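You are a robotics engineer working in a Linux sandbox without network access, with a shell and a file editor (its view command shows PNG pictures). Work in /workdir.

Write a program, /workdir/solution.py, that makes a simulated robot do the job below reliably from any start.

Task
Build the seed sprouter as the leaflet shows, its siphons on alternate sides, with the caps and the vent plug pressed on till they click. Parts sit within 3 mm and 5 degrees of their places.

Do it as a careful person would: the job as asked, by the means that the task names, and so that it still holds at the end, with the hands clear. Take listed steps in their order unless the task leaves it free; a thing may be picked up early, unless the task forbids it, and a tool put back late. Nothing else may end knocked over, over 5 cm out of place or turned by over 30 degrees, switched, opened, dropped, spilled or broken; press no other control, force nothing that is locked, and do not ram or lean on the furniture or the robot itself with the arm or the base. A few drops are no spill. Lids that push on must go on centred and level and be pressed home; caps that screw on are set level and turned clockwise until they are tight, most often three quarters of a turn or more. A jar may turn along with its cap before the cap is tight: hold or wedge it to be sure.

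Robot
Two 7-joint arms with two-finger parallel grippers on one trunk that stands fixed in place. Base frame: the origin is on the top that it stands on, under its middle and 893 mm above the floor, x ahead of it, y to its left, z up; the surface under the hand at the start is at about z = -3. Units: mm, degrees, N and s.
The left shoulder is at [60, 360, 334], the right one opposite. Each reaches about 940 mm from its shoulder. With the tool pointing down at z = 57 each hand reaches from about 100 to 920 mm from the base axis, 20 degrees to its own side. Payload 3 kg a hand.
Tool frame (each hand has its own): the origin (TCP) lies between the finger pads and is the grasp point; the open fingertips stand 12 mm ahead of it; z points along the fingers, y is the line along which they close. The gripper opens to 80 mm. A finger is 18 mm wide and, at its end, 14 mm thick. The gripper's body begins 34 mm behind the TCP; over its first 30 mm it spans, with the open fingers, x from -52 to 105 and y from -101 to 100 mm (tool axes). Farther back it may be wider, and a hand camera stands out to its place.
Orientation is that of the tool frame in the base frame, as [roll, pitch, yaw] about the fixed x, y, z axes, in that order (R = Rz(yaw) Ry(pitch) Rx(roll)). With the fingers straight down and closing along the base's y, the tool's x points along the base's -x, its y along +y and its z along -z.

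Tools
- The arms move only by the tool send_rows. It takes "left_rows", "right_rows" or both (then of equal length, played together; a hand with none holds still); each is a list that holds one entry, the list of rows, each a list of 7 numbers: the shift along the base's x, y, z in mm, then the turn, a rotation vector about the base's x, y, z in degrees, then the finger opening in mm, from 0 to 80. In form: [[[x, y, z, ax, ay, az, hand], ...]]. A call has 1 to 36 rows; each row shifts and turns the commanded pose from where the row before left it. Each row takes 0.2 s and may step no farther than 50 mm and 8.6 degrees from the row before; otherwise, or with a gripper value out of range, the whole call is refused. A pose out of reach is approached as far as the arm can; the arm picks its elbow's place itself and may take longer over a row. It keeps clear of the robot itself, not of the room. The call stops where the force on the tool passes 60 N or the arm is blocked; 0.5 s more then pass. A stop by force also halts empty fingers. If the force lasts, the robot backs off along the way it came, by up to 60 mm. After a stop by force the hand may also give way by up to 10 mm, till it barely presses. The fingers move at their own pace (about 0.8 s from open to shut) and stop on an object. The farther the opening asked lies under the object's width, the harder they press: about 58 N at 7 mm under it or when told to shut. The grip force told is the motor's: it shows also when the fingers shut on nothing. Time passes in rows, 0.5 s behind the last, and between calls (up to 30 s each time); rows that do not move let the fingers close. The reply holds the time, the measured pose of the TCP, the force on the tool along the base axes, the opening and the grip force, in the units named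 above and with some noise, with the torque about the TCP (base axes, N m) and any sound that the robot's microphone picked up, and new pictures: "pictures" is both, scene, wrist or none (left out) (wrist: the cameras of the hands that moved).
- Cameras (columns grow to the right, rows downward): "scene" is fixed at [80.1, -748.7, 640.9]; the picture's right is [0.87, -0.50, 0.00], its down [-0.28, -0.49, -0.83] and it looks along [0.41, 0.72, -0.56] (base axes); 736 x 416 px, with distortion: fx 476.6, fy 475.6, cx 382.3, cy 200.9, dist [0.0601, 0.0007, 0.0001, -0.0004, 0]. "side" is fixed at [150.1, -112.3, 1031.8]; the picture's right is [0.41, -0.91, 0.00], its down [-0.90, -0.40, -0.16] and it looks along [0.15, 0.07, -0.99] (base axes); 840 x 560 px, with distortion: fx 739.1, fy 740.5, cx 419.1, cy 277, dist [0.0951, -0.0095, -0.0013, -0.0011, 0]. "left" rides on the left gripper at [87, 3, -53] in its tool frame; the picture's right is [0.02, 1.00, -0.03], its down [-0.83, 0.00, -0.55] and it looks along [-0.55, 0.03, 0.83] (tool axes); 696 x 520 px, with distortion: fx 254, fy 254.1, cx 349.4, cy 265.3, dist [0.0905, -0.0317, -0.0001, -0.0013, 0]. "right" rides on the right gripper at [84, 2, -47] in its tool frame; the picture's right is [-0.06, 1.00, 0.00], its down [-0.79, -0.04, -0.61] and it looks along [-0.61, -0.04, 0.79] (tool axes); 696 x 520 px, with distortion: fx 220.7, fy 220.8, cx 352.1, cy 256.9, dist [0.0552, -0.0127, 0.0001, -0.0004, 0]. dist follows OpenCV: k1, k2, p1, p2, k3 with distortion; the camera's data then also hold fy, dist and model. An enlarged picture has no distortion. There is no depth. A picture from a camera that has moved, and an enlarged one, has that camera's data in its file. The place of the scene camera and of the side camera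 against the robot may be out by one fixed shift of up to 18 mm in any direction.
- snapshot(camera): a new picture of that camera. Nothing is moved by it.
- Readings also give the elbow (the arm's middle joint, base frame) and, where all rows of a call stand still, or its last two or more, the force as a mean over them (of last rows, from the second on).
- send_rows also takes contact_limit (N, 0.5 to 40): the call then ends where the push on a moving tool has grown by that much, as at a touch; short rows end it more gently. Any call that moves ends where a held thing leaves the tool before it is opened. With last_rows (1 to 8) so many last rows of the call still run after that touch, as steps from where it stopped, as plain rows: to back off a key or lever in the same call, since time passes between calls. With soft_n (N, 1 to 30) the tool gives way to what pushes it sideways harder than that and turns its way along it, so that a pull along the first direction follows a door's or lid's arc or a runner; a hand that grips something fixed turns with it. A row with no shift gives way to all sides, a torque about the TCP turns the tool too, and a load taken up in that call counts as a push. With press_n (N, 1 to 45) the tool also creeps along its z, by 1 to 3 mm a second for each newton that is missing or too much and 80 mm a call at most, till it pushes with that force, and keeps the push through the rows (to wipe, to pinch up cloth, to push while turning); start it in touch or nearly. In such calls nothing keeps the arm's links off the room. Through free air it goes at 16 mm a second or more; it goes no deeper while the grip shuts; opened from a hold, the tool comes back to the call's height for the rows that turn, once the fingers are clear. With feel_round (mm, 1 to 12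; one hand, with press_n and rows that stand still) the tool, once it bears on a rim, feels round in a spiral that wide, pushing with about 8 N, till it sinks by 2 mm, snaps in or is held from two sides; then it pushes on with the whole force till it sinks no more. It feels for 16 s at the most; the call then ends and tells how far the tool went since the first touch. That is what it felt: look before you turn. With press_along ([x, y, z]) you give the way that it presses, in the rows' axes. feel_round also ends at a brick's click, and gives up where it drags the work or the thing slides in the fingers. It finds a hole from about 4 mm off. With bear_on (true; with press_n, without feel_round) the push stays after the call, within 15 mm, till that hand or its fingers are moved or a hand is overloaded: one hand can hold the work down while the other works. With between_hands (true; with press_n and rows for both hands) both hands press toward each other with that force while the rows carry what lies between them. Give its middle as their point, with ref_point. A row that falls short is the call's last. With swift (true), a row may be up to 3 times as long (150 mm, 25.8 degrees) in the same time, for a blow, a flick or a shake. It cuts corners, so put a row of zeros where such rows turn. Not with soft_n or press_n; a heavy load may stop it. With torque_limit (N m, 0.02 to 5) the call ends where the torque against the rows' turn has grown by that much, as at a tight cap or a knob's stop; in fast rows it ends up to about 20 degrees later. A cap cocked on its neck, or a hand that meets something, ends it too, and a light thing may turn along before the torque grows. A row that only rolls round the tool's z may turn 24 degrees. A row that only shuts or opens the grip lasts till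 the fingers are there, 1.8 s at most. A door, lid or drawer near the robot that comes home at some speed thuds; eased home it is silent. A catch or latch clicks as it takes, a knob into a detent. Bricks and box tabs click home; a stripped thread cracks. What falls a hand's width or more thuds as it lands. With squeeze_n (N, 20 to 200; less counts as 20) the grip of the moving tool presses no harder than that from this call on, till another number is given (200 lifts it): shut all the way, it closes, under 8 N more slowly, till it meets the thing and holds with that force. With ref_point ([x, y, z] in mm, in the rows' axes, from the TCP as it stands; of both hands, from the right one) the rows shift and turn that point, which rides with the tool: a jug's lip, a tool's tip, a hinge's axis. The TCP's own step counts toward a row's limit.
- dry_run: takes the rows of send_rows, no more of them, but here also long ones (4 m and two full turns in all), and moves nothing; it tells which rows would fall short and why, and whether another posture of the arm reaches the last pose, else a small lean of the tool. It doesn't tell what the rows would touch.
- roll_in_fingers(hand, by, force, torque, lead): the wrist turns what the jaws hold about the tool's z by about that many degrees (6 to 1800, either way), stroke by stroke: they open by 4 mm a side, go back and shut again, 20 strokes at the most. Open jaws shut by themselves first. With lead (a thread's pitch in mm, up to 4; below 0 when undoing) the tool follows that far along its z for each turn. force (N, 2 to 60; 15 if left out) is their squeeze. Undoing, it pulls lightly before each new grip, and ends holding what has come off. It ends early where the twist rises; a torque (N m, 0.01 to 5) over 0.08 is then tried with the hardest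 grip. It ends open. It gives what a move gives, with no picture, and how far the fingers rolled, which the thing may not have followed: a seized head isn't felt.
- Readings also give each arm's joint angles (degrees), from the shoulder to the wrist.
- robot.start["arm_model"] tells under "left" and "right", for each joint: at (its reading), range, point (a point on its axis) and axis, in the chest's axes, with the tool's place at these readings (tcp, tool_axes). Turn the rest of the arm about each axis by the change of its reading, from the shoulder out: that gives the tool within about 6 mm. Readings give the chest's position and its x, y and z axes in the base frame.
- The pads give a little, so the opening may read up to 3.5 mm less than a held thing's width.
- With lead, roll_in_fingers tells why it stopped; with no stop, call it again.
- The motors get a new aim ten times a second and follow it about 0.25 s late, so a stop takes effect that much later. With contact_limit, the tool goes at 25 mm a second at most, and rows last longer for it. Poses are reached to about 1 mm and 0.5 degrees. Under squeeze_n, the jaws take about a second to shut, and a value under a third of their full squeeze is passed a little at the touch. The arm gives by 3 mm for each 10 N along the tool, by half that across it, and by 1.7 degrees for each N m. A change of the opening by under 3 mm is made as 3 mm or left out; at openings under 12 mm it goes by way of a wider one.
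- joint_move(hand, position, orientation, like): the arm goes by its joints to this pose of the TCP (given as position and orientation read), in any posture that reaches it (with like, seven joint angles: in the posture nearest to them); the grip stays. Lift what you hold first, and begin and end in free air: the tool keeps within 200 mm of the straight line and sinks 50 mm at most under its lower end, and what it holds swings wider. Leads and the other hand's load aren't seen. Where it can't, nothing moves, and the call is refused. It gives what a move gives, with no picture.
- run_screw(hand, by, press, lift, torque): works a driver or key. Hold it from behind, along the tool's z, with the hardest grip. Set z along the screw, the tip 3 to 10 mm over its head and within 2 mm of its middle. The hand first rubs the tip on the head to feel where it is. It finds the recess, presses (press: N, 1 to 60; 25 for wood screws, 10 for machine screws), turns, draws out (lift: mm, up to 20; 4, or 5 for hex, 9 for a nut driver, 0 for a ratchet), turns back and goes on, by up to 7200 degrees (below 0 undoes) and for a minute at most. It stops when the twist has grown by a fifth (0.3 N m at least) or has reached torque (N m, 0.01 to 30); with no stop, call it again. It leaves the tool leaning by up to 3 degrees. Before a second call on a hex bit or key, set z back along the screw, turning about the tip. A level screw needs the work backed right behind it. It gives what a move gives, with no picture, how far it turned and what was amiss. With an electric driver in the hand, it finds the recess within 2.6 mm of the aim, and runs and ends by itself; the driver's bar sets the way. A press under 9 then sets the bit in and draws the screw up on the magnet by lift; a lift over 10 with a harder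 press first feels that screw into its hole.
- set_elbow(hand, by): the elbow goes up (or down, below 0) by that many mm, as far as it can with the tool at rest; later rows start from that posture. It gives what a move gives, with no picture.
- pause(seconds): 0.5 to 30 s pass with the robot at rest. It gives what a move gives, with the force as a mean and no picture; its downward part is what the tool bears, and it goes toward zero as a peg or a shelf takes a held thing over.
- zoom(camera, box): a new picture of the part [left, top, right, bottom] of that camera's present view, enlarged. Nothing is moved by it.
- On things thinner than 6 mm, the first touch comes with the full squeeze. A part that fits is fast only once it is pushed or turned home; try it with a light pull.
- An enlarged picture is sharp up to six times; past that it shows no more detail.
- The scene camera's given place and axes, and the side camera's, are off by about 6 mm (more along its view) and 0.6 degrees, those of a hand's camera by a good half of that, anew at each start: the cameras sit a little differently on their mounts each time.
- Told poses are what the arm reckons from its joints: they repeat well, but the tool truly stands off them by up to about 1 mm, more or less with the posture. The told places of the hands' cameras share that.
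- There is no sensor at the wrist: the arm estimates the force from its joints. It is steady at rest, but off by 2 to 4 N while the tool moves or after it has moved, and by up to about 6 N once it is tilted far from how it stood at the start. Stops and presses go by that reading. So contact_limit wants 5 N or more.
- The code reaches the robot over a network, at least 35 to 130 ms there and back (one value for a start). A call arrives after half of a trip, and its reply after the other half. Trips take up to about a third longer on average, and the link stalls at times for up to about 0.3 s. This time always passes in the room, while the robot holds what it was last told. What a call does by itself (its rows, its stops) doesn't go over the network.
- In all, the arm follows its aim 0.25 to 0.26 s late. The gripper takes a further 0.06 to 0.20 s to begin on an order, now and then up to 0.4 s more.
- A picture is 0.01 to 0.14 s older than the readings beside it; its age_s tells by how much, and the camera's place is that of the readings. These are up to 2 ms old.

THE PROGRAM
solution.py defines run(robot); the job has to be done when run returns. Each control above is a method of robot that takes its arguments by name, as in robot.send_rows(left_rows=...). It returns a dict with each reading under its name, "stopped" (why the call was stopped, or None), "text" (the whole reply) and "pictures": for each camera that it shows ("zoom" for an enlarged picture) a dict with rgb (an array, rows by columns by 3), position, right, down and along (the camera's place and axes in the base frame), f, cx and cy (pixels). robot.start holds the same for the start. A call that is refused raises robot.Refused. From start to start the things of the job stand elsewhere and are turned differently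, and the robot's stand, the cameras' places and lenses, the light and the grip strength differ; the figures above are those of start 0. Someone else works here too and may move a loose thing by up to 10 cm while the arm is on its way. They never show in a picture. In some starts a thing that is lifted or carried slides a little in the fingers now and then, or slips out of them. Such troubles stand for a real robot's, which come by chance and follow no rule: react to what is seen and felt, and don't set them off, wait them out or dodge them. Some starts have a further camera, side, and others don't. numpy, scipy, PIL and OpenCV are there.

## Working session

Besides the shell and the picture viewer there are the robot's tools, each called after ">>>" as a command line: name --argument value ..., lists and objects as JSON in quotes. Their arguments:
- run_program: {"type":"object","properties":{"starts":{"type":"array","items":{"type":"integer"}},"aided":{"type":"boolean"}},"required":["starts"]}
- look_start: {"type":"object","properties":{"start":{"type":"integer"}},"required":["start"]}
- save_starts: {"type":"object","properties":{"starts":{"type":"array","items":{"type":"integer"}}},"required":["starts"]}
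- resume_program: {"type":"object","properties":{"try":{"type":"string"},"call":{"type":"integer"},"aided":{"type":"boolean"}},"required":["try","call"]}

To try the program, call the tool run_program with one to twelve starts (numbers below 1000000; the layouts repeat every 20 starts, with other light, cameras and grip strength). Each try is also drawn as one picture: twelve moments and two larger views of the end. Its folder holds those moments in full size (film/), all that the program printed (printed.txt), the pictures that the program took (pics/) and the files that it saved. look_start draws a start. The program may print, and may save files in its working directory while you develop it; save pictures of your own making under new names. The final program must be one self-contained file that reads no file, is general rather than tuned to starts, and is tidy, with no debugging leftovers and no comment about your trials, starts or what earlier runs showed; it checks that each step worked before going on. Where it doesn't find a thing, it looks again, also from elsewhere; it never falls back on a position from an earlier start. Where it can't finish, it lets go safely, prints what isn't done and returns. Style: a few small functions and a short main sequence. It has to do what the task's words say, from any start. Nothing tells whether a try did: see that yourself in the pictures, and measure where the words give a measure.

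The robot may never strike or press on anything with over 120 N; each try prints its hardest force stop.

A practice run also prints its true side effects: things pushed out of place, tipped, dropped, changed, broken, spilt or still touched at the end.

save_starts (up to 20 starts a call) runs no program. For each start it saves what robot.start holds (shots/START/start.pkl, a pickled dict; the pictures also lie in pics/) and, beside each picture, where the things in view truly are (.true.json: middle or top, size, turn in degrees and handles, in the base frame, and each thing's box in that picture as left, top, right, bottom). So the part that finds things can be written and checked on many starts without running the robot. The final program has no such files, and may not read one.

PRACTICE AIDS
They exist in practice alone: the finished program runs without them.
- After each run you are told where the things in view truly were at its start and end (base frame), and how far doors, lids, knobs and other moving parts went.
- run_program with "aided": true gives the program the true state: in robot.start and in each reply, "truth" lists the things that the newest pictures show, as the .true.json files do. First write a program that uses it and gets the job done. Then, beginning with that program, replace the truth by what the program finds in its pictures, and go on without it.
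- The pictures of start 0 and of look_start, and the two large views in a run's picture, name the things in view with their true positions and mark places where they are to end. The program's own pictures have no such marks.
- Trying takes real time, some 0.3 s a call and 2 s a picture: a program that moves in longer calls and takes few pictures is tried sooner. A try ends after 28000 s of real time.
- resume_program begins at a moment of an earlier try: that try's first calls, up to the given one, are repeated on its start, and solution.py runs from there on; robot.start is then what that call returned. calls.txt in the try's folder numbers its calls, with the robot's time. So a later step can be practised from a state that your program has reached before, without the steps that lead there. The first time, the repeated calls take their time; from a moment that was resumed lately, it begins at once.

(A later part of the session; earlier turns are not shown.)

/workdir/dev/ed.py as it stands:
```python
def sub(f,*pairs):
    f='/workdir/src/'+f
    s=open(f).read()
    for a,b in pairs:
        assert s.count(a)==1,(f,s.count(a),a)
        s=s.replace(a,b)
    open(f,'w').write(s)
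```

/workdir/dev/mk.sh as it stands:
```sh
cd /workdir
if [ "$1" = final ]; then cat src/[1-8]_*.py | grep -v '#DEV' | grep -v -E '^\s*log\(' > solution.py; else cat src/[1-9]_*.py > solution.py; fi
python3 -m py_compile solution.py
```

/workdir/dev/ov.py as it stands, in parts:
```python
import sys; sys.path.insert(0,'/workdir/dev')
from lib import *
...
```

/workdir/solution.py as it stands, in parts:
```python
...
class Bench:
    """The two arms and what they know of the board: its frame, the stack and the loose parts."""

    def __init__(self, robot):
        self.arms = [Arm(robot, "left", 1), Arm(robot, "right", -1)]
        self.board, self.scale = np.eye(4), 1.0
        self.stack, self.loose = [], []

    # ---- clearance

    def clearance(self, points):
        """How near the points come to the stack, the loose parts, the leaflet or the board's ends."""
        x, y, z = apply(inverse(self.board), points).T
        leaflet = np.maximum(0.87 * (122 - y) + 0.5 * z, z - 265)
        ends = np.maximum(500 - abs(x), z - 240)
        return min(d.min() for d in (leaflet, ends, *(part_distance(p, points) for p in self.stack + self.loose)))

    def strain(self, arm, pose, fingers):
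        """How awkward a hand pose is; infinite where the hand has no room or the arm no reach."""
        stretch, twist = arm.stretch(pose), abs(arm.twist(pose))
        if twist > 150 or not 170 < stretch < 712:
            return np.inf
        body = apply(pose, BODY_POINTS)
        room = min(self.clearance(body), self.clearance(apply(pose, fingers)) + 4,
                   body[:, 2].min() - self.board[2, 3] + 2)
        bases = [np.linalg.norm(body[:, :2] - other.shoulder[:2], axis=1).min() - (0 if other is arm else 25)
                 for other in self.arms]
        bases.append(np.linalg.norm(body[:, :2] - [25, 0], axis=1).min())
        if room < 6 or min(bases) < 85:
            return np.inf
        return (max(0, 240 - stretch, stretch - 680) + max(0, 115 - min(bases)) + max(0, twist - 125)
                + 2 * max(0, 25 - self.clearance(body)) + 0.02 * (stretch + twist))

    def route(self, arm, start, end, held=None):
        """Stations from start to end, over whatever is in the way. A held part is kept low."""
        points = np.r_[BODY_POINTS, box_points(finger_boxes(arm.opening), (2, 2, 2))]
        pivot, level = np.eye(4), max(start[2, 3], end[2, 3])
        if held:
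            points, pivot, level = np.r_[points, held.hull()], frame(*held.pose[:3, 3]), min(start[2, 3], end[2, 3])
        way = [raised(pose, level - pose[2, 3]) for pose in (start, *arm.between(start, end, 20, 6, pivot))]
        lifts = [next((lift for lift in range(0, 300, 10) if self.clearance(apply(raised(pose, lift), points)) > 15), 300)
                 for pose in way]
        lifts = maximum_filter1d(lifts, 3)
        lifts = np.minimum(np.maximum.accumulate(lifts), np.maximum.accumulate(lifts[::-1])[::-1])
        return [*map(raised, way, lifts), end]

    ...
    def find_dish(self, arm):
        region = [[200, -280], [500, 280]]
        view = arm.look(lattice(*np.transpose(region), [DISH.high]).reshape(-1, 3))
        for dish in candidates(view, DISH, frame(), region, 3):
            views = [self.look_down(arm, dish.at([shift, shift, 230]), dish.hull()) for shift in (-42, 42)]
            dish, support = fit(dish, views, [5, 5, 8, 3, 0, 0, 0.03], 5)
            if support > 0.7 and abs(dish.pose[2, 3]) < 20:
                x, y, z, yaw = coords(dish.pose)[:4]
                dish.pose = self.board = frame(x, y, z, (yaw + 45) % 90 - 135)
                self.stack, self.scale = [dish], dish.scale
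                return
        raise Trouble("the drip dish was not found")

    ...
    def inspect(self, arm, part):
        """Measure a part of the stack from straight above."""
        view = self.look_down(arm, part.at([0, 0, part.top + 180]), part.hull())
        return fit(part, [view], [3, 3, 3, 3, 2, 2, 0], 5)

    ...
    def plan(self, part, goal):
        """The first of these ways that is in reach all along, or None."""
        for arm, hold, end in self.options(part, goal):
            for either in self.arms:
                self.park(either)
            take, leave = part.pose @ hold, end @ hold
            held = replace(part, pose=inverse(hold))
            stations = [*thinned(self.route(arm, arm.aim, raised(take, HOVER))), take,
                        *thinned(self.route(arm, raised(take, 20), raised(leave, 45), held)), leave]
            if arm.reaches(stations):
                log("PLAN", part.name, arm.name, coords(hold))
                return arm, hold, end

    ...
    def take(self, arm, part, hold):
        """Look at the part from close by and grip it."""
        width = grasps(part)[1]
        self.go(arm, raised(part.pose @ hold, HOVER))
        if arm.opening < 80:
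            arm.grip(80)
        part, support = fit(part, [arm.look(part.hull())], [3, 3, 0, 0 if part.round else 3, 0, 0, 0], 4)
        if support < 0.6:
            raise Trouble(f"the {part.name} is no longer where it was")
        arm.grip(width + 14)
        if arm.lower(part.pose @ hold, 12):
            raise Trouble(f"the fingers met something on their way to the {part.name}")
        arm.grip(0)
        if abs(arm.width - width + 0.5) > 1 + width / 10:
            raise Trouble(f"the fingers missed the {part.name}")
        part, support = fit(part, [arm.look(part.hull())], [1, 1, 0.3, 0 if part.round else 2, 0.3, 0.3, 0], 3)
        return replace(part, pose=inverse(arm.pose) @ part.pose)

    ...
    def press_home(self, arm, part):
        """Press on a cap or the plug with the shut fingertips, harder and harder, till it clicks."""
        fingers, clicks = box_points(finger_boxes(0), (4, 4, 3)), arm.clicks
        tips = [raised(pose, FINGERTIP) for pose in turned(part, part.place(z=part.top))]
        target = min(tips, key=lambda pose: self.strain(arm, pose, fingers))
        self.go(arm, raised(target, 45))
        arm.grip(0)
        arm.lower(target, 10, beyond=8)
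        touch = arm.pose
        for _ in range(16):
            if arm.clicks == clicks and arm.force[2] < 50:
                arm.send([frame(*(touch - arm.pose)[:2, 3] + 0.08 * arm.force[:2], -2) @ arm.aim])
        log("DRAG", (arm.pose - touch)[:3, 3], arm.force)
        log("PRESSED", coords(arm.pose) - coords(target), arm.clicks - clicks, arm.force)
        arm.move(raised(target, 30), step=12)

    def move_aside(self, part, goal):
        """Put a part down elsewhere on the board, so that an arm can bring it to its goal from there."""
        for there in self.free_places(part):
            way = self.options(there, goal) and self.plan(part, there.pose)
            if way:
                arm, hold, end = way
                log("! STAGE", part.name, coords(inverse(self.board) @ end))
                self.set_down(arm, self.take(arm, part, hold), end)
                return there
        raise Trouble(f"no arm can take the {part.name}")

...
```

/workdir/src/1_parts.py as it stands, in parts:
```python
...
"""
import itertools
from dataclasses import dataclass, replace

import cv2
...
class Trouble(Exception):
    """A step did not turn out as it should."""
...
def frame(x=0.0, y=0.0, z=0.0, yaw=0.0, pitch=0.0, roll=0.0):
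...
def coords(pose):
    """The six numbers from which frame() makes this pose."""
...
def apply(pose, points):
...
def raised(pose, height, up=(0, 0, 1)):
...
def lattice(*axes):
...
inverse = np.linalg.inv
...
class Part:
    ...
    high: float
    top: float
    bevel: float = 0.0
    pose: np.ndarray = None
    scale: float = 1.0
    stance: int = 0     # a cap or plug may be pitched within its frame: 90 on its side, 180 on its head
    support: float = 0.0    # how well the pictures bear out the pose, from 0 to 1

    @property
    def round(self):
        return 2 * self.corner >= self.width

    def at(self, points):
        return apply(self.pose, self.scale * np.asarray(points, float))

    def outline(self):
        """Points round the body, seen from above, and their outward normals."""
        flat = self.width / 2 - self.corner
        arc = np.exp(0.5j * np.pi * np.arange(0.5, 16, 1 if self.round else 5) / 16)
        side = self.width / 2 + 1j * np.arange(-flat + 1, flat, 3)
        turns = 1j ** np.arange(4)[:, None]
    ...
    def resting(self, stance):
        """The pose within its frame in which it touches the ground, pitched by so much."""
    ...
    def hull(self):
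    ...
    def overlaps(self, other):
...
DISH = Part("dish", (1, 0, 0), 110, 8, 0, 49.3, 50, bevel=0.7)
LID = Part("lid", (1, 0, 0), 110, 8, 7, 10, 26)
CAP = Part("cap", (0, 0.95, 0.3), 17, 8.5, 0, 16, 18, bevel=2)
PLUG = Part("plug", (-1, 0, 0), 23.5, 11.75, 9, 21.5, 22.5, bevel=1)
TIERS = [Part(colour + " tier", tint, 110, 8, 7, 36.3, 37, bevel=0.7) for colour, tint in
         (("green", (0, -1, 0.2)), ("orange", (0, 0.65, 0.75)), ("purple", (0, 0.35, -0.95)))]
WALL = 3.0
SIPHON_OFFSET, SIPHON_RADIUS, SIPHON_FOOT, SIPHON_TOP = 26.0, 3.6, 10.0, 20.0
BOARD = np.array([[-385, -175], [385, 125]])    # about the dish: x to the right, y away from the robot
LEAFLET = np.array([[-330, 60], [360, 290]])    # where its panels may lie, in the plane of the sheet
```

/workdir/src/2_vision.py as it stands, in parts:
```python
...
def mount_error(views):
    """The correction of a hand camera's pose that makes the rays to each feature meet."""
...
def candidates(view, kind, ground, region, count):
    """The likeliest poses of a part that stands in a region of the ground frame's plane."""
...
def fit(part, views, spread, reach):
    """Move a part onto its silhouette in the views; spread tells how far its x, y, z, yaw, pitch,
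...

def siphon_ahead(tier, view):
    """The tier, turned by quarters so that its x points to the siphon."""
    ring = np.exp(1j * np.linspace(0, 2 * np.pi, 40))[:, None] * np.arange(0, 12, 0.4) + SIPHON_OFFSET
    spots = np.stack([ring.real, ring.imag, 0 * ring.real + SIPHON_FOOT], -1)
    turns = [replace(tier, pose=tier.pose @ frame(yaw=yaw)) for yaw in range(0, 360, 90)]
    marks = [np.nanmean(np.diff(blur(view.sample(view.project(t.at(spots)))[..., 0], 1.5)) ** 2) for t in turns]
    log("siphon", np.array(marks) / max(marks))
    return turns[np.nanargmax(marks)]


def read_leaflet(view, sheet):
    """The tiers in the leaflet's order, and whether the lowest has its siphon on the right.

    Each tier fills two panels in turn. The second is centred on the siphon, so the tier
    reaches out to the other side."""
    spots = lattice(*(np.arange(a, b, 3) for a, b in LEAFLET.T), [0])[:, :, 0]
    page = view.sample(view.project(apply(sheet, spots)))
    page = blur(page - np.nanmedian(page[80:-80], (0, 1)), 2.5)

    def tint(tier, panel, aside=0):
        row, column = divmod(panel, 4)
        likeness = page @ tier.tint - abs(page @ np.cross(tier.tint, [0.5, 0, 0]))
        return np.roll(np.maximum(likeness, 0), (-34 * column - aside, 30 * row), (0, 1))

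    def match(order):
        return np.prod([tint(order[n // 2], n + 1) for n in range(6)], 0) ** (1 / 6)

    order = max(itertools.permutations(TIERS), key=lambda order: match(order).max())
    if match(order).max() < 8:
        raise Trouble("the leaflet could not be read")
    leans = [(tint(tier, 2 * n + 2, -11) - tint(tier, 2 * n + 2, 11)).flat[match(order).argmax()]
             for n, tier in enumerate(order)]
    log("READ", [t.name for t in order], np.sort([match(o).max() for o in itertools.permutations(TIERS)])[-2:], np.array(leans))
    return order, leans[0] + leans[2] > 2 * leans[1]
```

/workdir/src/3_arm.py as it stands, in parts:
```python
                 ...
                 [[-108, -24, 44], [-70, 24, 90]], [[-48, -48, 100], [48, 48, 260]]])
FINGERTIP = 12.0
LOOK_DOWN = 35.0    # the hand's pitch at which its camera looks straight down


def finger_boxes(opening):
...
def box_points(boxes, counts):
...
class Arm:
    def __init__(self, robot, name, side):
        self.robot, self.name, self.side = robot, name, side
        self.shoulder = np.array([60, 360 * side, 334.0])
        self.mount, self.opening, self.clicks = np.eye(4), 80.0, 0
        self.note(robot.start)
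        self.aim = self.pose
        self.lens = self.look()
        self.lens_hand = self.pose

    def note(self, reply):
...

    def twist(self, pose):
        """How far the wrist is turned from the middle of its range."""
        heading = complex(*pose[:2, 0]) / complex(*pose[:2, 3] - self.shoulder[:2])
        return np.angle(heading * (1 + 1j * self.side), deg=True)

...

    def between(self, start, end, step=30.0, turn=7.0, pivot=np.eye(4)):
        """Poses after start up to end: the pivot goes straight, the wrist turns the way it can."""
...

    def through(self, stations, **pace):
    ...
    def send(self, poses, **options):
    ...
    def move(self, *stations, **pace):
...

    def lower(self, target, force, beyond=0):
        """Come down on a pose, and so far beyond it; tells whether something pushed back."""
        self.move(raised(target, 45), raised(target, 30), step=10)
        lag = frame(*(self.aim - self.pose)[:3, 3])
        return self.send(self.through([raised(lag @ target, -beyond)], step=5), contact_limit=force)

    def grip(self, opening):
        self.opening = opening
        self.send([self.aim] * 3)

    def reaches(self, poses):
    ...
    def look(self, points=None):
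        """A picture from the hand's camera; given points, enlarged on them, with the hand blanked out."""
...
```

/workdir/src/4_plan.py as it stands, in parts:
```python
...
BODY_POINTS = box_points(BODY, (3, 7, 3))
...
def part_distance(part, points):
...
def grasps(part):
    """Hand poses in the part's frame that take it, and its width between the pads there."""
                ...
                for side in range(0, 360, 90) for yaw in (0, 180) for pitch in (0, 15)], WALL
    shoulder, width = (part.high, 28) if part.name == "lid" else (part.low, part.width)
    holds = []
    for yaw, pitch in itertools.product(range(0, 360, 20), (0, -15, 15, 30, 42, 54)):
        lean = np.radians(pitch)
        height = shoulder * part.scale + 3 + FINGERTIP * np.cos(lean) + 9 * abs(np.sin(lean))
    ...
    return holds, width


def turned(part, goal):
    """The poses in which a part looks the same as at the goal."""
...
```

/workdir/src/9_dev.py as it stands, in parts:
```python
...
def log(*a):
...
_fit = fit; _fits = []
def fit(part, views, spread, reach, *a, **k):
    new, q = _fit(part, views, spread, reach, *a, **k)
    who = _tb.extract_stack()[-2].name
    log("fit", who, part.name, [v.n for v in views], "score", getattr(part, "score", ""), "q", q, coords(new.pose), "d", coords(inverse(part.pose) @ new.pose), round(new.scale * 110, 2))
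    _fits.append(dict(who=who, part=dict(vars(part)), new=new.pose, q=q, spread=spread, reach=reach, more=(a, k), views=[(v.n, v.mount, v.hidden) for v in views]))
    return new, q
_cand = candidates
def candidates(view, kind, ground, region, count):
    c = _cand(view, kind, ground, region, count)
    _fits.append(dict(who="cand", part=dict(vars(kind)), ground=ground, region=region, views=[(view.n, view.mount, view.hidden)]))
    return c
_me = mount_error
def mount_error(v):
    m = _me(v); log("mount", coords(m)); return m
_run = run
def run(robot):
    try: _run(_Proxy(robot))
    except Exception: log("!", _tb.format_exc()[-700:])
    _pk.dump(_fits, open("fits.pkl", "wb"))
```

View /tmp/o.png

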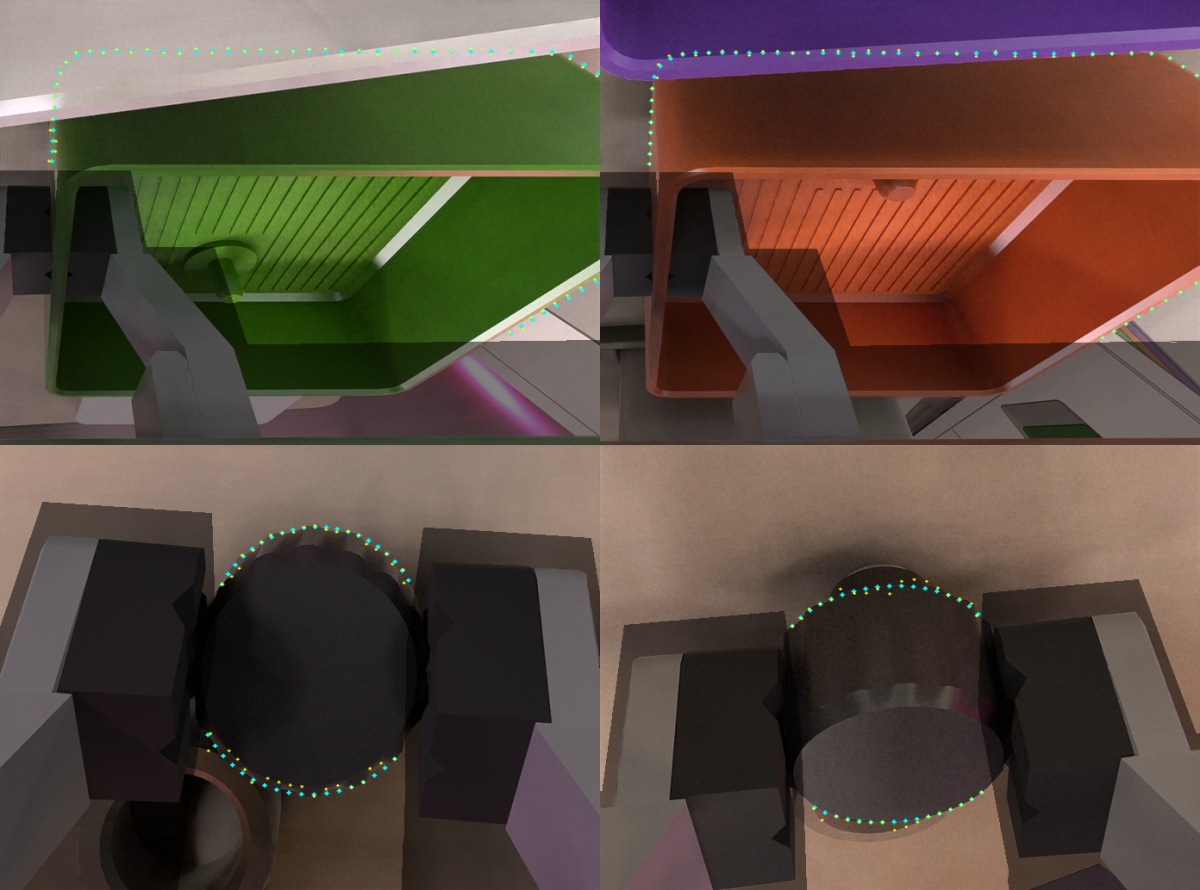

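```bash
cd /workdir && python3 - <<'E'
import sys; sys.path.insert(0,'dev')
from ed import sub
sub('3_arm.py',
('''FINGERTIP = 12.0
''','''FINGERTIP = 12.0
HOVER = 60.0        # the hand's height over a part before it takes it and after it lets go
'''),
('''        self.shoulder = np.array([60, 360 * side, 334.0])
''','''        self.shoulder, self.home = np.array([60, 360 * side, 334.0]), frame(470, 470 * side, 400)
'''),
('''    def twist(self, pose):''','''    @property
    def holding(self):
        return self.opening == 0 and self.width > 1.5

    def twist(self, pose):'''),
('step=30.0, turn=7.0','step=42.0, turn=8.0'),
('''    def lower(self, target, force, beyond=0):
        """Come down on a pose, and so far beyond it; tells whether something pushed back."""
        self.move(raised(target, 45), raised(target, 30), step=10)
''','''    def lower(self, target, beyond=0, up=(0, 0, 1)):
        """Come down on a pose, and so far beyond it; tells whether something pushed back."""
        self.move(raised(target, 45, up), raised(target, 30, up), step=10)
'''),
('contact_limit=force)','contact_limit=12)'),
('''        self.opening = opening
        self.send([self.aim] * 3)
''','''        if opening != self.opening:
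            self.opening = opening
            self.send([self.aim] * 3)

    def release(self):
        if self.holding:
            self.grip(min(80, self.width + 11))
        self.move(raised(self.aim, HOVER), step=15)

    def give_up(self):
        """Put down what the fingers hold, right where they are, and rise clear."""
        if self.holding:
            self.send(self.through([raised(self.aim, -300)], step=10), contact_limit=10)
        if self.pose[2, 3] < 250:
            self.release()
'''))
sub('2_vision.py',
('''def siphon_ahead(''','''def stances(part):
    """The ways in which a part may have come to lie where it is."""
    if part.round:
        return [replace(part, pose=part.pose @ frame(yaw=yaw), stance=stance)
                for stance, yaws in ((0, [0]), (180, [0]), (90, range(0, 360, 30))) for yaw in yaws]
    leans = [frame(yaw=yaw) @ frame(pitch=25) @ frame(yaw=-yaw) for yaw in range(0, 360, 45)]
    return [replace(part, pose=part.pose @ lean) for lean in [frame(), *leans]]


def fit_fallen(guess, views):
    """The pose that suits the views best, of a part that may lie any way and at any height."""
    spread = np.array([5, 5, 10, 15, 0, 0, 0] if guess.round else [15, 15, 15, 15, 15, 15, 0])
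    fits = [fit(fit(part, views, spread, 8 if guess.round else 25), views, spread, 4) for part in stances(guess)]
    log("STANCES", [(p.stance, round(p.support, 2)) for p in fits])
    return max(fits, key=lambda part: part.support)


def siphon_ahead('''))
sub('4_plan.py',
('''    shoulder, width = (part.high, 28) if part.name == "lid" else (part.low, part.width)
    holds = []
    for yaw, pitch in itertools.product(range(0, 360, 20), (0, -15, 15, 30, 42, 54)):
''','''    shoulder, width = (part.high, KNOB) if part.name == "lid" else (0 if part.stance else part.low, part.width)
    holds = []
    for yaw, pitch in itertools.product(range(0, 360, 180 if part.stance else 20), (0, -15, 15, -28, 30, 42, 50, 54)):
'''))
sub('1_parts.py',('WALL = 3.0','WALL, KNOB = 3.0, 28.0'))
E
cat >> src/4_plan.py <<'E'


def seat(kind, base, siphon_right):
    """Where a part belongs, in the frame of the one that bears it."""
    if kind.name == "cap":
        return frame(SIPHON_OFFSET * base.scale, 0, SIPHON_FOOT * base.scale)
    return frame(z=(base.top - kind.low) * base.scale, yaw=0 if base.name == "dish" and siphon_right else 180)


def thinned(stations):
    return stations[:-2:len(stations) // 14 + 1] + stations[-2:]
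E
cat > src/5_job.py <<'E'


class Bench:
    """The two arms and what they know of the board: its frame, the stack and the loose parts."""

    def __init__(self, robot):
        self.arms = [Arm(robot, "left", 1), Arm(robot, "right", -1)]
        self.mishaps = (Trouble, robot.Refused)
        self.board, self.scale = np.eye(4), 1.0
        self.stack, self.loose, self.tried = [], [], []

    # ---- keeping clear

    def clearance(self, points):
        """How near the points come to the stack, the loose parts, the leaflet or the board's ends."""
        x, y, z = apply(inverse(self.board), points).T
        leaflet = np.maximum(0.87 * (122 - y) + 0.5 * z, z - 265)
        ends = np.maximum(500 - abs(x), z - 240)
        return min(d.min() for d in (leaflet, ends, *(part_distance(p, points) for p in self.stack + self.loose)))

    def strain(self, arm, pose, fingers):
        """How awkward a hand pose is; infinite where the hand has no room or the arm no reach."""
        stretch, twist = arm.stretch(pose), abs(arm.twist(pose))
        body = apply(pose, BODY_POINTS)
        if twist > 150 or not 170 < stretch < 712 or body[:, 2].min() < self.board[2, 3] + 4:
            return np.inf
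        room = self.clearance(body)
        posts = [np.linalg.norm(body[:, :2] - other.shoulder[:2], axis=1).min() - (0 if other is arm else 25)
                 for other in self.arms] + [np.linalg.norm(body[:, :2] - [25, 0], axis=1).min()]
        if room < 6 or self.clearance(apply(pose, fingers)) < 2 or min(posts) < 85:
            return np.inf
        return (max(0, 240 - stretch, stretch - 680) + max(0, 115 - min(posts)) + max(0, twist - 125)
                + 2 * max(0, 25 - room) + 0.02 * (stretch + twist))

    def route(self, arm, start, end, held=None):
        """Stations from start to end, over whatever is in the way. A held part is kept low."""
        points = np.r_[BODY_POINTS, box_points(finger_boxes(arm.opening), (2, 2, 2))]
        way = [start, *arm.between(start, end, 28, 7.5, frame(*held.pose[:3, 3]) if held else frame())]
        if held:
            points = np.r_[points, held.hull()]
            way = [raised(pose, min(start[2, 3], end[2, 3]) - pose[2, 3]) for pose in way]
        lifts = [next((z for z in range(0, 300, 10) if self.clearance(apply(raised(pose, z), points)) > 15), 300)
                 for pose in way]
        lifts = maximum_filter1d(lifts, 3)
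        lifts = np.minimum(np.maximum.accumulate(lifts), np.maximum.accumulate(lifts[::-1])[::-1])
        return [*map(raised, way, lifts), end]

    def go(self, arm, end):
        for other in self.arms:
            if other is not arm:
                self.park(other)
        arm.move(*self.route(arm, arm.aim, end))

    def park(self, arm):
        if np.abs(arm.pose - arm.home).max() > 3:
            arm.move(*self.route(arm, arm.aim, frame(440, 300 * arm.side, 300)), arm.home)
            arm.note(arm.robot.joint_move(hand=arm.name, position=arm.home[:3, 3].tolist(),
                                          orientation=[180, 0, 180], like=[-15, -25, 0, 134, 0, 71, -15]))
            arm.aim = arm.pose

    # ---- looking

    def look_down(self, arm, eye, points):
        heading = np.angle(complex(*(eye - arm.shoulder)[:2]), deg=True) / 2
        self.go(arm, frame(*eye, heading, LOOK_DOWN) @ EYE_TO_HAND)
        arm.grip(80)
        return arm.look(points)

    def look_over(self, arm, region, height):
        corners = apply(self.board, lattice(*np.transpose(region), [20]).reshape(-1, 3))
        return self.look_down(arm, apply(self.board, [*np.mean(region, 0) + [0, 15], height]), corners)

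    def look_round(self, arm, part):
        """Two close views of a part, from opposite sides."""
        eyes = part.pose[:3, 3] + np.array([[-30, -45, 230], [30, 45, 230]]) * (0.75 if part.round else 1)
        return [self.look_down(arm, eye, replace(part, scale=1.3).hull()) for eye in eyes]

    def calibrate(self, arm):
        views = []
        for x, y, z, yaw, pitch in ((420, 280, 310, -45, -5), (400, 60, 300, 0, -10), (430, -20, 300, 45, 10),
                                    (430, 170, 300, -70, 10), (420, 50, 330, -170, 45),
                                    (400, -130, 330, -120, 60), (360, -40, 330, -90, LOOK_DOWN)):
            arm.move(frame(x, y * arm.side, z, yaw * arm.side, pitch))
            views.append(arm.look())
        arm.mount = arm.mount @ mount_error(views)

    def find_dish(self, arm):
        for aside in (0, 120, -120):
            region = [[180, aside - 280], [520, aside + 280]]
            view = self.look_over(arm, region, 420)
            for guess in candidates(view, DISH, frame(), region, 3):
                dish = fit(guess, self.look_round(arm, guess), [5, 5, 8, 3, 0, 0, 0.03], 5)
                x, y, z, yaw = coords(dish.pose)[:4]
                if dish.support > 0.7 and abs(z) < 20:
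                    return replace(dish, pose=frame(x, y, z, (yaw + 45) % 90 - 135))
        raise Trouble("the drip dish was not found")

    def prepare(self):
        """Calibrate the hands' cameras, find the dish, and make both cameras agree on its height."""
        for arm in self.arms:
            arm.move(raised(arm.aim, max(0, arm.home[2, 3] - arm.aim[2, 3])), arm.home)
        for arm in self.arms:
            self.calibrate(arm)
            self.stack = self.stack or [self.find_dish(arm)]
            arm.dish = self.inspect(arm, self.stack[0]).pose
            self.park(arm)
        self.board, self.scale = self.stack[0].pose, self.stack[0].scale
        self.board[2, 3] = np.mean([arm.dish[2, 3] for arm in self.arms])
        for arm in self.arms:
            arm.mount = arm.mount @ frame(z=(arm.dish - self.board)[2, 3])

    def read_leaflet(self):
        sheet = self.board @ frame(0, 142, -5, roll=60)
        for arm, aside in itertools.product(self.arms, (15, -70, 100)):
            self.go(arm, self.board @ frame(aside, 0, 380, 90, -10) @ EYE_TO_HAND)
            reading = tier_order(arm.look(apply(sheet, lattice(*LEAFLET.T, [0]).reshape(-1, 3))), sheet)
            if reading:
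                return reading
        raise Trouble("the leaflet could not be read")

    def survey(self, kinds, doubtful):
        """Find the loose parts. Those of the doubtful kind may have fallen and get a close look."""
        self.loose, missing = [], list(kinds)
        for arm in self.arms:
            region = np.sort(np.c_[[-40 * arm.side, -BOARD[1, 0] * arm.side], BOARD[:, 1]], axis=0)
            view = self.look_over(arm, region, 400)
            for kind in (*TIERS, CAP, LID, PLUG):
                for guess in candidates(view, replace(kind, scale=self.scale), self.board, region, 4):
                    if kind in missing and not any(map(guess.overlaps, self.loose + self.stack)):
                        close = arm.look(guess.hull())
                        part = fit(guess, [close], [5, 5, 0.5, 5, 0, 0, 0], 5)
                        if part.support > 0.7:
                            self.loose.append(siphon_ahead(part, close))
                            missing.remove(kind)
        for part in [p for p in self.loose if doubtful and p.name == doubtful.name]:
            self.loose.remove(part)
            part = self.examine(part)
            if part.support > 0.7:
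                self.loose.append(part)
            else:
                missing.append(doubtful)
        for kind in missing:
            self.loose = self.search(replace(kind, scale=self.scale)) + self.loose

    def search(self, kind):
        """Look from several places for one more part of a kind: round the board, on it or on other parts."""
        guesses, found = [], []
        for x in (-300, -100, 100, 300):
            region = [[x - 170, -290], [x + 170, 135]]
            view = self.look_over(self.arms[x > 0], region, 440)
            for height in (0, 25):
                guesses += candidates(view, kind, raised(self.board, height), region, 4)
            guesses += candidates(view, kind, raised(self.stack[-1].pose, 15), [[-90, -90], [90, 90]], 2)
        known = [p for p in self.loose + self.stack if p.name == kind.name]
        for guess in sorted(guesses, key=lambda guess: -guess.support):
            if len(found) < 6 and not any(map(guess.overlaps, known)) and all(p.support < 0.85 for p in found):
                known.append(guess)
                found.append(self.examine(guess))
        return sorted([p for p in found if p.support > 0.6], key=lambda part: part.support)[-1:]

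    def examine(self, guess):
        arm = min(self.arms, key=lambda arm: abs(np.linalg.norm((guess.pose[:3, 3] - arm.shoulder)[:2]) - 420))
        views = self.look_round(arm, guess)
        return siphon_ahead(fit_fallen(guess, views), views[0])

    def inspect(self, arm, part):
        """Measure a part of the stack from straight above."""
        view = self.look_down(arm, part.at([0, 0, part.top + 180]), part.hull())
        return fit(part, [view], [3, 3, 3, 0, 0, 0, 0] if part.round else [3, 3, 3, 3, 2, 2, 0], 6)

    def confirm(self, arm, part):
        """Make sure that a part of the stack sits level in its place, and note just where."""
        seen = self.inspect(arm, part)
        log("RESULT", part.name, arm.name, coords(inverse(part.pose) @ seen.pose), seen.support)
        if seen.support < 0.6 or np.any(abs(coords(inverse(part.pose) @ seen.pose)) > [6, 6, 3, 4, 2, 2]):
            raise Trouble(f"the {part.name} does not sit in its place")
        part.pose = frame(*coords(seen.pose)[:4])

    # ---- planning

    def options(self, part, ends):
        """Ways to bring a part to one of the end poses, the easiest untried first: arm, grasp and end."""
        holds, width = grasps(part)
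        taking, leaving = (box_points(finger_boxes(width + gap), (4, 4, 3)) for gap in (14, 10))
        options = []
        for arm, hold in itertools.product(self.arms, holds):
            cost = self.strain(arm, part.pose @ hold, taking) + abs(coords(hold)[4])
            cost += 25 * sum(other is arm and np.allclose(hold, old) for other, old in self.tried)
            if np.isfinite(cost):
                costs = np.array([cost + self.strain(arm, end @ hold, leaving) for end in ends])
                options += [(costs[n], arm, hold, ends[n]) for n in costs.argsort()[:6:3] if np.isfinite(costs[n])]
        return [option[1:] for option in sorted(options, key=lambda option: option[0])[:40]]

    def plan(self, part, ends):
        """The first of these ways that is in reach all along, or None."""
        for arm, hold, end in self.options(part, ends):
            for either in self.arms:
                self.park(either)
            take, leave = part.pose @ hold, end @ hold
            there = self.route(arm, arm.aim, raised(take, HOVER, part.pose[:3, 2]))
            onward = self.route(arm, raised(take, 20), raised(leave, 45), replace(part, pose=inverse(hold)))
            if arm.reaches([*thinned(there), take, *thinned(onward), leave]):
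                log("PLAN", part.name, arm.name, coords(hold))
                self.tried.append((arm, hold))
                return arm, hold, end

    def free_places(self, part):
        """Poses on the board with room round the part."""
        spots = itertools.product(range(-240, 241, 40), (-115, -60, 0) if part.round else (-95, -40, 15))
        places = [self.board @ frame(*spot) for spot in spots]
        places = [place for place in places if self.clearance(replace(part, pose=place).hull()) > 10 + 30 * part.round]
        places.sort(key=lambda place: np.linalg.norm((place - part.pose)[:2, 3]))
        return [place @ frame(yaw=yaw) for place in places[:10] for yaw in range(0, 360, 45 if part.round else 90)]

    # ---- moving parts

    def take(self, arm, part, hold):
        """Look at the part from close by and grip it. Returns it in the hand's frame."""
        width, big = grasps(part)[1], not part.round
        self.go(arm, raised(part.pose @ hold, HOVER, part.pose[:3, 2]))
        arm.grip(80)
        part = fit(part, [arm.look(part.hull())], [3, 3, 2 * big, 3 * (big or part.stance == 90), 0, 0, 0], 4)
        if part.support < 0.5:
            raise Trouble(f"the {part.name} is no longer where it was")
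        arm.grip(width + 14)
        if arm.lower(part.pose @ hold, up=part.pose[:3, 2]):
            raise Trouble(f"the fingers met something on their way to the {part.name}")
        arm.grip(0)
        if abs(arm.width - width + 0.5) > 1 + width / 10:
            raise Trouble(f"the fingers missed the {part.name}")
        return arm.measure_held(part, [1, 1, 0.3, 2 * big, 0.3, 0.3, 0], 3)

    def set_down(self, arm, held, end):
        """Carry the held part to its end pose and let go of it there."""
        arm.move(raised(arm.aim, 20), step=8)
        arm.move(*self.route(arm, arm.aim, raised(end @ inverse(held.pose), 45), held))
        slide = [0.3, 0.3, 3, 0, 0, 0, 0] if held.round else [2, 2, 2, 2, 3, 3, 0]
        target = end @ inverse(arm.measure_held(replace(held, pose=arm.pose @ held.pose), slide, 6).pose)
        log("SLID", held.name, coords(inverse(target) @ end @ inverse(held.pose)), arm.width)
        arm.lower(target, beyond=8)
        log("GAP", held.name, coords(arm.pose) - coords(target), arm.clicks, arm.force)
        if arm.holding and (arm.pose - target)[2, 3] > 5:
            arm.send([arm.aim] * 5, press_n=10, press_along=[0, 0, -1], feel_round=4)
            log("! FELT", held.name, coords(arm.pose) - coords(target), arm.clicks, arm.force)
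        if (arm.pose - target)[2, 3] > 5:
            raise Trouble(f"the {held.name} does not go down into its place")
        arm.release()

    def carry(self, part, arm, hold, end):
        """Bring a part to its end pose; put it back if it won't go there."""
        self.park(arm)
        held = self.take(arm, part, hold)
        try:
            self.set_down(arm, held, end)
        except Trouble:
            if arm.holding:
                self.set_down(arm, held, part.pose)
            raise

    def press_home(self, arm, part):
        """Press on a cap or the plug with the shut fingertips, harder and harder, till it clicks."""
        fingers = box_points(finger_boxes(0), (4, 4, 3))
        tips = turned(part, raised(part.pose, part.top * part.scale + FINGERTIP))
        target = min(tips, key=lambda pose: self.strain(arm, pose, fingers))
        self.go(arm, raised(target, 45))
        arm.grip(0)
        arm.lower(target, beyond=8)
        touch = arm.pose
        for _ in range(16):
            if not arm.clicks and arm.force[2] < 50:
                arm.send([frame(*(touch - arm.pose)[:2, 3] + 0.08 * arm.force[:2], -2) @ arm.aim])
        log("DRAG", (arm.pose - touch)[:3, 3], arm.force)
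        log("PRESSED", coords(arm.pose) - coords(target), arm.clicks, arm.force)
        arm.release()

    def move_aside(self, part, ends):
        """Put a part down at a free place: turned towards upright, or so that it can go on from there."""
        places, way = self.free_places(part), None
        if part.stance:
            ends = [place @ part.resting(part.stance - 78) @ inverse(part.resting(part.stance)) for place in places]
            ends = [raised(end, 2) for end in ends]
            way = self.plan(part, ends)
        handy = (place for place in places if self.options(replace(part, pose=place), ends))
        way = way or self.plan(part, list(itertools.islice(handy, 12)))
        if not way:
            raise Trouble(f"no arm can take the {part.name}")
        log("! ASIDE", part.name, part.stance, coords(inverse(self.board) @ part.pose).round(), coords(inverse(self.board) @ way[2]).round())
        self.carry(part, *way)

    def mount(self, part, base, arm, hold, end):
        """Put a part on the one that bears it, see that it sits there, and press it home if it clicks on."""
        end, arm.clicks = inverse(base.pose) @ end, 0
        self.confirm(arm, base)
        centring = np.clip((arm.dish - base.pose)[:2, 3], -1, 1) * (0.3 if part.round else 1)
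        log("DRIFT", (base.pose - arm.dish)[:2, 3])
        self.carry(part, arm, hold, frame(*centring) @ base.pose @ end)
        part = replace(part, pose=base.pose @ end)
        self.confirm(arm, part)
        for _ in range(2):
            if part.round and not arm.clicks:
                self.press_home(arm, part)
                self.confirm(arm, part)
        if part.round and not arm.clicks:
            raise Trouble(f"the {part.name} did not click")
        self.stack.append(part)

    def add(self, kinds, siphon_right):
        """Add the first of the parts that are left to the stack. Whatever goes wrong, look again."""
        base = [part for part in self.stack if not part.round][-1]
        self.tried = []
        for attempt in range(10):
            try:
                if attempt or not self.loose:
                    self.survey(kinds, doubtful=attempt and kinds[0])
                parts = [part for part in self.loose if part.name == kinds[0].name]
                if not parts:
                    raise Trouble(f"the {kinds[0].name} was not found")
                part = max(parts, key=lambda part: (part.overlaps(base), part.stance))
                self.loose.remove(part)
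                ends = turned(part, base.pose @ seat(part, base, siphon_right))
                way = not part.stance and not part.overlaps(base) and self.plan(part, ends)
                if way:
                    return self.mount(part, base, *way)
                self.move_aside(part, ends)
            except self.mishaps as mishap:
                print(f"Looking again for the {kinds[0].name}: {mishap}")
                if str(mishap)[:6] == "no arm" and attempt > 2 or "not found" in str(mishap) and attempt > 1: break  #DEV
                for arm in self.arms:
                    arm.give_up()
        raise Trouble(f"the {kinds[0].name} could not be fitted")


def run(robot):
    bench, left = Bench(robot), [*TIERS, CAP, CAP, CAP, LID, PLUG]
    try:
        bench.prepare()
        (lower, middle, upper), siphon_right = bench.read_leaflet()
        left = [lower, CAP, middle, CAP, upper, CAP, LID, PLUG]
        while left:
            bench.add(left, siphon_right)
            left.pop(0)
        bench.confirm(bench.arms[0], bench.stack[-2])
        print("The sprouter is built.")
    except bench.mishaps as mishap:
        print(f"Not done: {mishap}. Still to be fitted: {', '.join(kind.name for kind in left) or 'nothing'}.")
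    for arm in bench.arms:
        with suppress(*bench.mishaps):
            arm.give_up()
            bench.park(arm)
E
python3 - <<'E'
import sys; sys.path.insert(0,'/workdir/dev')
from ed import sub
sub('1_parts.py',('import itertools\n','import itertools\nfrom contextlib import suppress\n'))
sub('3_arm.py',('LOOK_DOWN = 35.0','EYE_TO_HAND = frame(88, 0, -51)\nLOOK_DOWN = 35.0'))
open('/workdir/src/3_arm.py','a').write('''
    def measure_held(self, part, spread, reach):
        """The part between the fingers, in the hand's frame: as the camera shows it, if it shows it clearly."""
        seen = fit(part, [self.look(part.hull())], spread, reach)
        return replace(part, pose=inverse(self.pose) @ (seen if seen.support > 0.6 else part).pose)
''')
sub('2_vision.py',
('def read_leaflet(','def tier_order('),
('''        raise Trouble("the leaflet could not be read")
''','''        return None
'''),
('''def siphon_ahead(tier, view):
    """The tier, turned by quarters so that its x points to the siphon."""
''','''def siphon_ahead(part, view):
    """A tier, turned by quarters so that its x points to the siphon; any other part as it is."""
    if "tier" not in part.name:
        return part
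'''),
('[replace(tier, pose=tier.pose @ frame(yaw=yaw))','[replace(part, pose=part.pose @ frame(yaw=yaw))'))
sub('9_dev.py',
('''    new, q = _fit(part, views, spread, reach, *a, **k)
    who = _tb.extract_stack()[-2].name
''','''    new = _fit(part, views, spread, reach, *a, **k); q = new.support
    who = _tb.extract_stack()[-2].name
    if "fit_fallen" in [f.name for f in _tb.extract_stack()]: return new
'''),
('getattr(part, "score", "")','part.support'),
('''    return new, q
''','''    return new
_ff = fit_fallen
def fit_fallen(part, views):
    new = _ff(part, views)
    log("fit fallen", part.name, [v.n for v in views], "score", part.support, "q", new.support, new.stance, coords(new.pose), "d", coords(inverse(part.pose) @ new.pose))
    _fits.append(dict(who="fallen", part=dict(vars(part)), new=new.pose, stance=new.stance, q=new.support, views=[(v.n, v.mount, v.hidden) for v in views]))
    return new
import builtins as _b
def print(*a, **k):
    if k: return _b.print(*a, **k)
    t = " ".join(map(str, a)).replace("Looking again for the ", "")
    if "held thing left" in t: t = t.split(":")[0] + ": SLIPPED OUT"
    _b.print(t[:700 if "Traceback" in t or "File" in t else 130]); _b.print("PRINT", t, file=_log, flush=True)
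SABOTAGE = {}
_sd = Bench.set_down
def _drop(s, arm, held, end):
    if not hasattr(s, "rng"): s.rng = np.random.default_rng(int(abs(arm.robot.start["left_position"][0]) * 10) + SEED); s.dropped = set()
    key = len(s.stack)
    if key in s.dropped or s.rng.random() > SABOTAGE.get(held.name.split()[-1], 0):
        s.dropped.add(key); return _sd(s, arm, held, end)
    s.dropped.add(key)
    arm.move(raised(arm.aim, 20), step=8)
    poses = arm.through(s.route(arm, arm.aim, raised(end @ inverse(held.pose), 45), held))
    k = s.rng.integers(0, len(poses))
    arm.move(*poses[:k + 1])
    print("DROP", held.name, coords(inverse(s.board) @ arm.pose @ held.pose)[:3].round())
    arm.grip(arm.width + 8)
    raise Trouble("test drop")
Bench.set_down = _drop
SEED = 0
'''))
E
sed -i 's/replace(p,pose=e\[.new.\])/replace(p,pose=e["new"],stance=e.get("stance",p.stance))/' dev/ov.py; sh dev/mk.sh; wc -l src/*
```

```text
  121 src/1_parts.py
  213 src/2_vision.py
  129 src/3_arm.py
   50 src/4_plan.py
  349 src/5_job.py
   81 src/9_dev.py
  943 total
```

>>> run_program --starts '[23,16]'

```text
start 23: the program ran to its end; ended at 529 s after 283 calls; force stops 0; side effects: none; picture: runs/016_start23/film.png
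truly, at the start (base frame, mm): sprouting tier middle [432.0, -335.0, 17.0], turned -47.0 degrees; sprouting tier middle [401.0, -187.0, 17.0], turned 113.0 degrees; sprouting tier middle [329.0, 125.0, 17.0], turned 105.0 degrees; sprouter lid middle [297.0, 261.0, 12.0], turned 93.0 degrees; siphon cap middle [191.0, 143.0, 8.0], turned 97.0 degrees; siphon cap middle [213.0, 75.0, 8.0], turned 17.0 degrees; siphon cap middle [278.0, -226.0, 8.0], turned -60.0 degrees; vent plug middle [294.0, -328.0, 10.0], turned -68.0 degrees; sprouter leaflet middle [568.0, -26.0, 118.0], turned -77.0 degrees; drip dish middle [342.0, -36.0, 24.0], turned -77.0 degrees; sprouter kit board middle [314.0, -42.0, 0.0], turned -77.0 degrees
truly, at the end (base frame, mm): sprouting tier middle [344.0, -36.0, 59.0], turned -77.0 degrees; sprouting tier middle [343.0, -35.0, 89.0], turned 103.0 degrees; sprouting tier middle [344.0, -34.0, 118.0], turned -77.0 degrees; sprouter lid middle [344.0, -34.0, 143.0], turned 103.0 degrees; siphon cap middle [350.0, -60.0, 60.0], turned -162.0 degrees; siphon cap middle [337.0, -10.0, 89.0], turned 116.0 degrees; siphon cap middle [350.0, -59.0, 119.0], turned 0.0 degrees; vent plug middle [344.0, -34.0, 158.0], turned -58.0 degrees
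! FELT cap [-0.34 -1.1   1.53  0.12 -0.11 -0.1 ] 0 [ 0.6 -0.6  2.2]
The sprouter is built.

start 16: the program ran to its end; ended at 570 s after 325 calls; force stops 0; side effects: none; picture: runs/016_start16/film.png
truly, at the start (base frame, mm): sprouting tier middle [373.0, -228.0, 21.0], turned -101.0 degrees; sprouting tier middle [368.0, 60.0, 21.0], turned 84.0 degrees; sprouting tier middle [367.0, 188.0, 21.0], turned 88.0 degrees; sprouter lid middle [364.0, -377.0, 16.0], turned -13.0 degrees; siphon cap middle [240.0, 121.0, 11.0], turned -80.0 degrees; siphon cap middle [251.0, 52.0, 11.0], turned -13.0 degrees; siphon cap middle [261.0, -238.0, 11.0], turned -77.0 degrees; vent plug middle [222.0, -370.0, 13.0], turned 48.0 degrees; sprouter leaflet middle [576.0, -154.0, 125.0], turned -93.0 degrees; drip dish middle [345.0, -89.0, 27.0], turned -90.0 degrees; sprouter kit board middle [316.0, -89.0, 4.0], turned -90.0 degrees
truly, at the end (base frame, mm): sprouting tier middle [345.0, -88.0, 63.0], turned -90.0 degrees; sprouting tier middle [345.0, -88.0, 92.0], turned 90.0 degrees; sprouting tier middle [345.0, -88.0, 121.0], turned -90.0 degrees; sprouter lid middle [344.0, -87.0, 146.0], turned 0.0 degrees; siphon cap middle [345.0, -114.0, 63.0], turned -1.0 degrees; siphon cap middle [345.0, -63.0, 92.0], turned -13.0 degrees; siphon cap middle [345.0, -114.0, 122.0], turned -17.0 degrees; vent plug middle [344.0, -87.0, 161.0], turned 118.0 degrees; misting bottle middle [250.0, 475.0, 109.0], turned 170.0 degrees
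truly, parts that move: misting bottle trigger turns from 0 (shut) to 20 (open) degrees: -0 at the start, -0 to -0 on the way, -0 at the end
The sprouter is built.
```

```bash
cd /workdir && grep -E '^(DRIFT|RESULT|GAP|PLAN|SLID|! |PRESSED|mount)|^fit inspect dish' runs/016_start23/log.txt | cut -c1-140; sed -i 's/^SABOTAGE = .*/SABOTAGE = dict(tier=0.0, cap=1, lid=1, plug=1)/' src/9_dev.py; sh dev/mk.sh
```

```text
mount [-3.16 -0.7   3.48  0.18  0.03 -0.17]
fit inspect dish [26] score 0.97 q 1.0 [342.09 -35.57  -1.37 -76.53   0.09  -0.06] d [ 0.01  0.01 -0.05  0.02  0.09 -0.06] 108.34
mount [-6.05 -2.16  6.08  0.26 -0.2  -0.09]
fit inspect dish [44] score 0.97 q 1.0 [341.45 -36.07  -3.98 -76.35  -0.17   0.06] d [ 0.34 -0.72 -2.66  0.21 -0.17  0.06] 108.34
PLAN green tier right [ 17.   -52.69  28.44 180.     0.     0.  ]
fit inspect dish [69] score 0.97 q 1.0 [341.48 -36.18  -2.42 -76.32  -0.19   0.07] d [ 0.46 -0.72  0.25  0.24 -0.19  0.07] 108.34
RESULT dish right [ 0.46 -0.72  0.25  0.24 -0.19  0.07] 1.0
DRIFT [ 0.03 -0.11]
SLID green tier [-0.26 -0.4   0.11 -0.1  -0.01  0.1 ] 2.9
GAP green tier [ 0.83 -0.59  0.41  0.13 -0.29 -0.01] 0 [-1.5 -1.2 -1.5]
RESULT green tier right [ 1.09  0.28 -0.19  0.19 -0.13  0.15] 1.0
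PLAN cap right [ 0.  0. 15. 80.  0.  0.]
RESULT green tier right [ 0.25  0.02 -0.29  0.01 -0.15  0.1 ] 1.0
DRIFT [ 0.64 -1.34]
SLID cap [ 0.03 -0.1   0.12  0.    0.    0.  ] 15.8
GAP cap [ 0.74  0.65  0.5  -0.07  0.3   0.2 ] 1 [-1.6  1.5 -1.7]
RESULT cap right [ 0.83 -0.26  0.63  0.    0.    0.  ] 1.0
PLAN orange tier right [-17.    52.69  28.44   0.     0.     0.  ]
RESULT green tier right [ 0.17  1.37  0.19 -0.27 -0.22  0.1 ] 1.0
DRIFT [ 2.01 -1.18]
SLID orange tier [-0.1  -0.08 -0.25  0.44  0.2   0.98] 2.9
GAP orange tier [-0.46  0.07  0.32 -0.2  -0.49  0.15] 0 [0.3 0.  0.2]
RESULT orange tier right [-0.45  0.27  0.18 -0.58  0.05 -0.17] 1.0
PLAN cap left [   0.    0.   15. -100.    0.    0.]
RESULT orange tier left [ 0.49 -0.54 -0.38 -0.17 -0.15 -0.18] 0.99
DRIFT [ 1.63 -1.58]
SLID cap [-0.07 -0.03  0.16 -0.   -0.    0.  ] 15.5
GAP cap [ 0.96  0.5  10.43  0.12 -0.11 -0.1 ] 0 [ 0.4 -0.6  1.2]
! FELT cap [-0.34 -1.1   1.53  0.12 -0.11 -0.1 ] 0 [ 0.6 -0.6  2.2]
RESULT cap left [-0.55  1.61  0.91 -0.   -0.   -0.  ] 1.0
PRESSED [-0.58 -0.38  1.32 -0.27 -0.1   0.2 ] 1 [-0.3 -1.9 -0.2]
RESULT cap left [-0.15 -0.26 -0.67  0.    0.   -0.  ] 1.0
PLAN purple tier left [ 52.69  17.    28.44 -90.     0.     0.  ]
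RESULT orange tier left [ 1.33  0.51 -0.26  0.93 -0.24 -0.2 ] 1.0
DRIFT [ 0.83 -0.39]
SLID purple tier [-0.15  0.22  0.25  0.18  0.12  0.27] 2.9
GAP purple tier [ 0.08 -0.65  0.71  0.3  -0.02 -0.03] 0 [0.1 0.  0.2]
RESULT purple tier left [-0.1   0.1  -0.08  0.15  0.13  0.02] 1.0
PLAN cap left [  0.   0.  15. -60.   0.   0.]
RESULT purple tier left [-0.12 -0.18  0.13 -0.03  0.15 -0.  ] 1.0
DRIFT [ 0.7 -0.2]
SLID cap [-0.08 -0.13  0.27  0.   -0.    0.  ] 15.7
GAP cap [-0.19 -0.58  1.58 -0.21  0.1   0.2 ] 0 [-0.3 -0.4  3. ]
RESULT cap left [-0.83  0.6   1.12  0.   -0.   -0.  ] 1.0
PRESSED [ 0.49  0.52  0.79  0.38 -0.1   0.4 ] 1 [-2.3  1.1 22.1]
RESULT cap left [-0.38  0.77 -0.48  0.   -0.    0.  ] 1.0
PLAN lid right [  0.     0.    24.85 100.     0.     0.  ]
RESULT purple tier right [-1.62 -0.95  0.19 -0.17 -0.2   0.06] 1.0
DRIFT [0.03 1.64]
SLID lid [ 0.12  0.18 -0.25 -0.01 -0.02 -0.11] 26.2
GAP lid [ 0.51  0.89  0.71 -0.36  0.1  -0.29] 0 [-2.8  0.   3.5]
RESULT lid right [ 0.39 -1.08  0.02 -0.21 -0.1  -0.18] 0.99
PLAN plug left [  0.     0.    23.86 -40.     0.     0.  ]
RESULT lid left [ 0.67  0.05 -0.34 -0.2   0.05  0.07] 0.98
DRIFT [0.67 0.39]
SLID plug [-0.  0.  0.  0.  0.  0.] 22.1
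GAP plug [ 1.05 -0.19  0.96 -0.19  0.07  0.19] 1 [0.3 0.6 0. ]
RESULT plug left [-0.57  2.18  0.7   0.   -0.   -0.  ] 0.96
RESULT lid left [ 1.75  0.93 -0.16  0.08  0.18  0.41] 0.98
```

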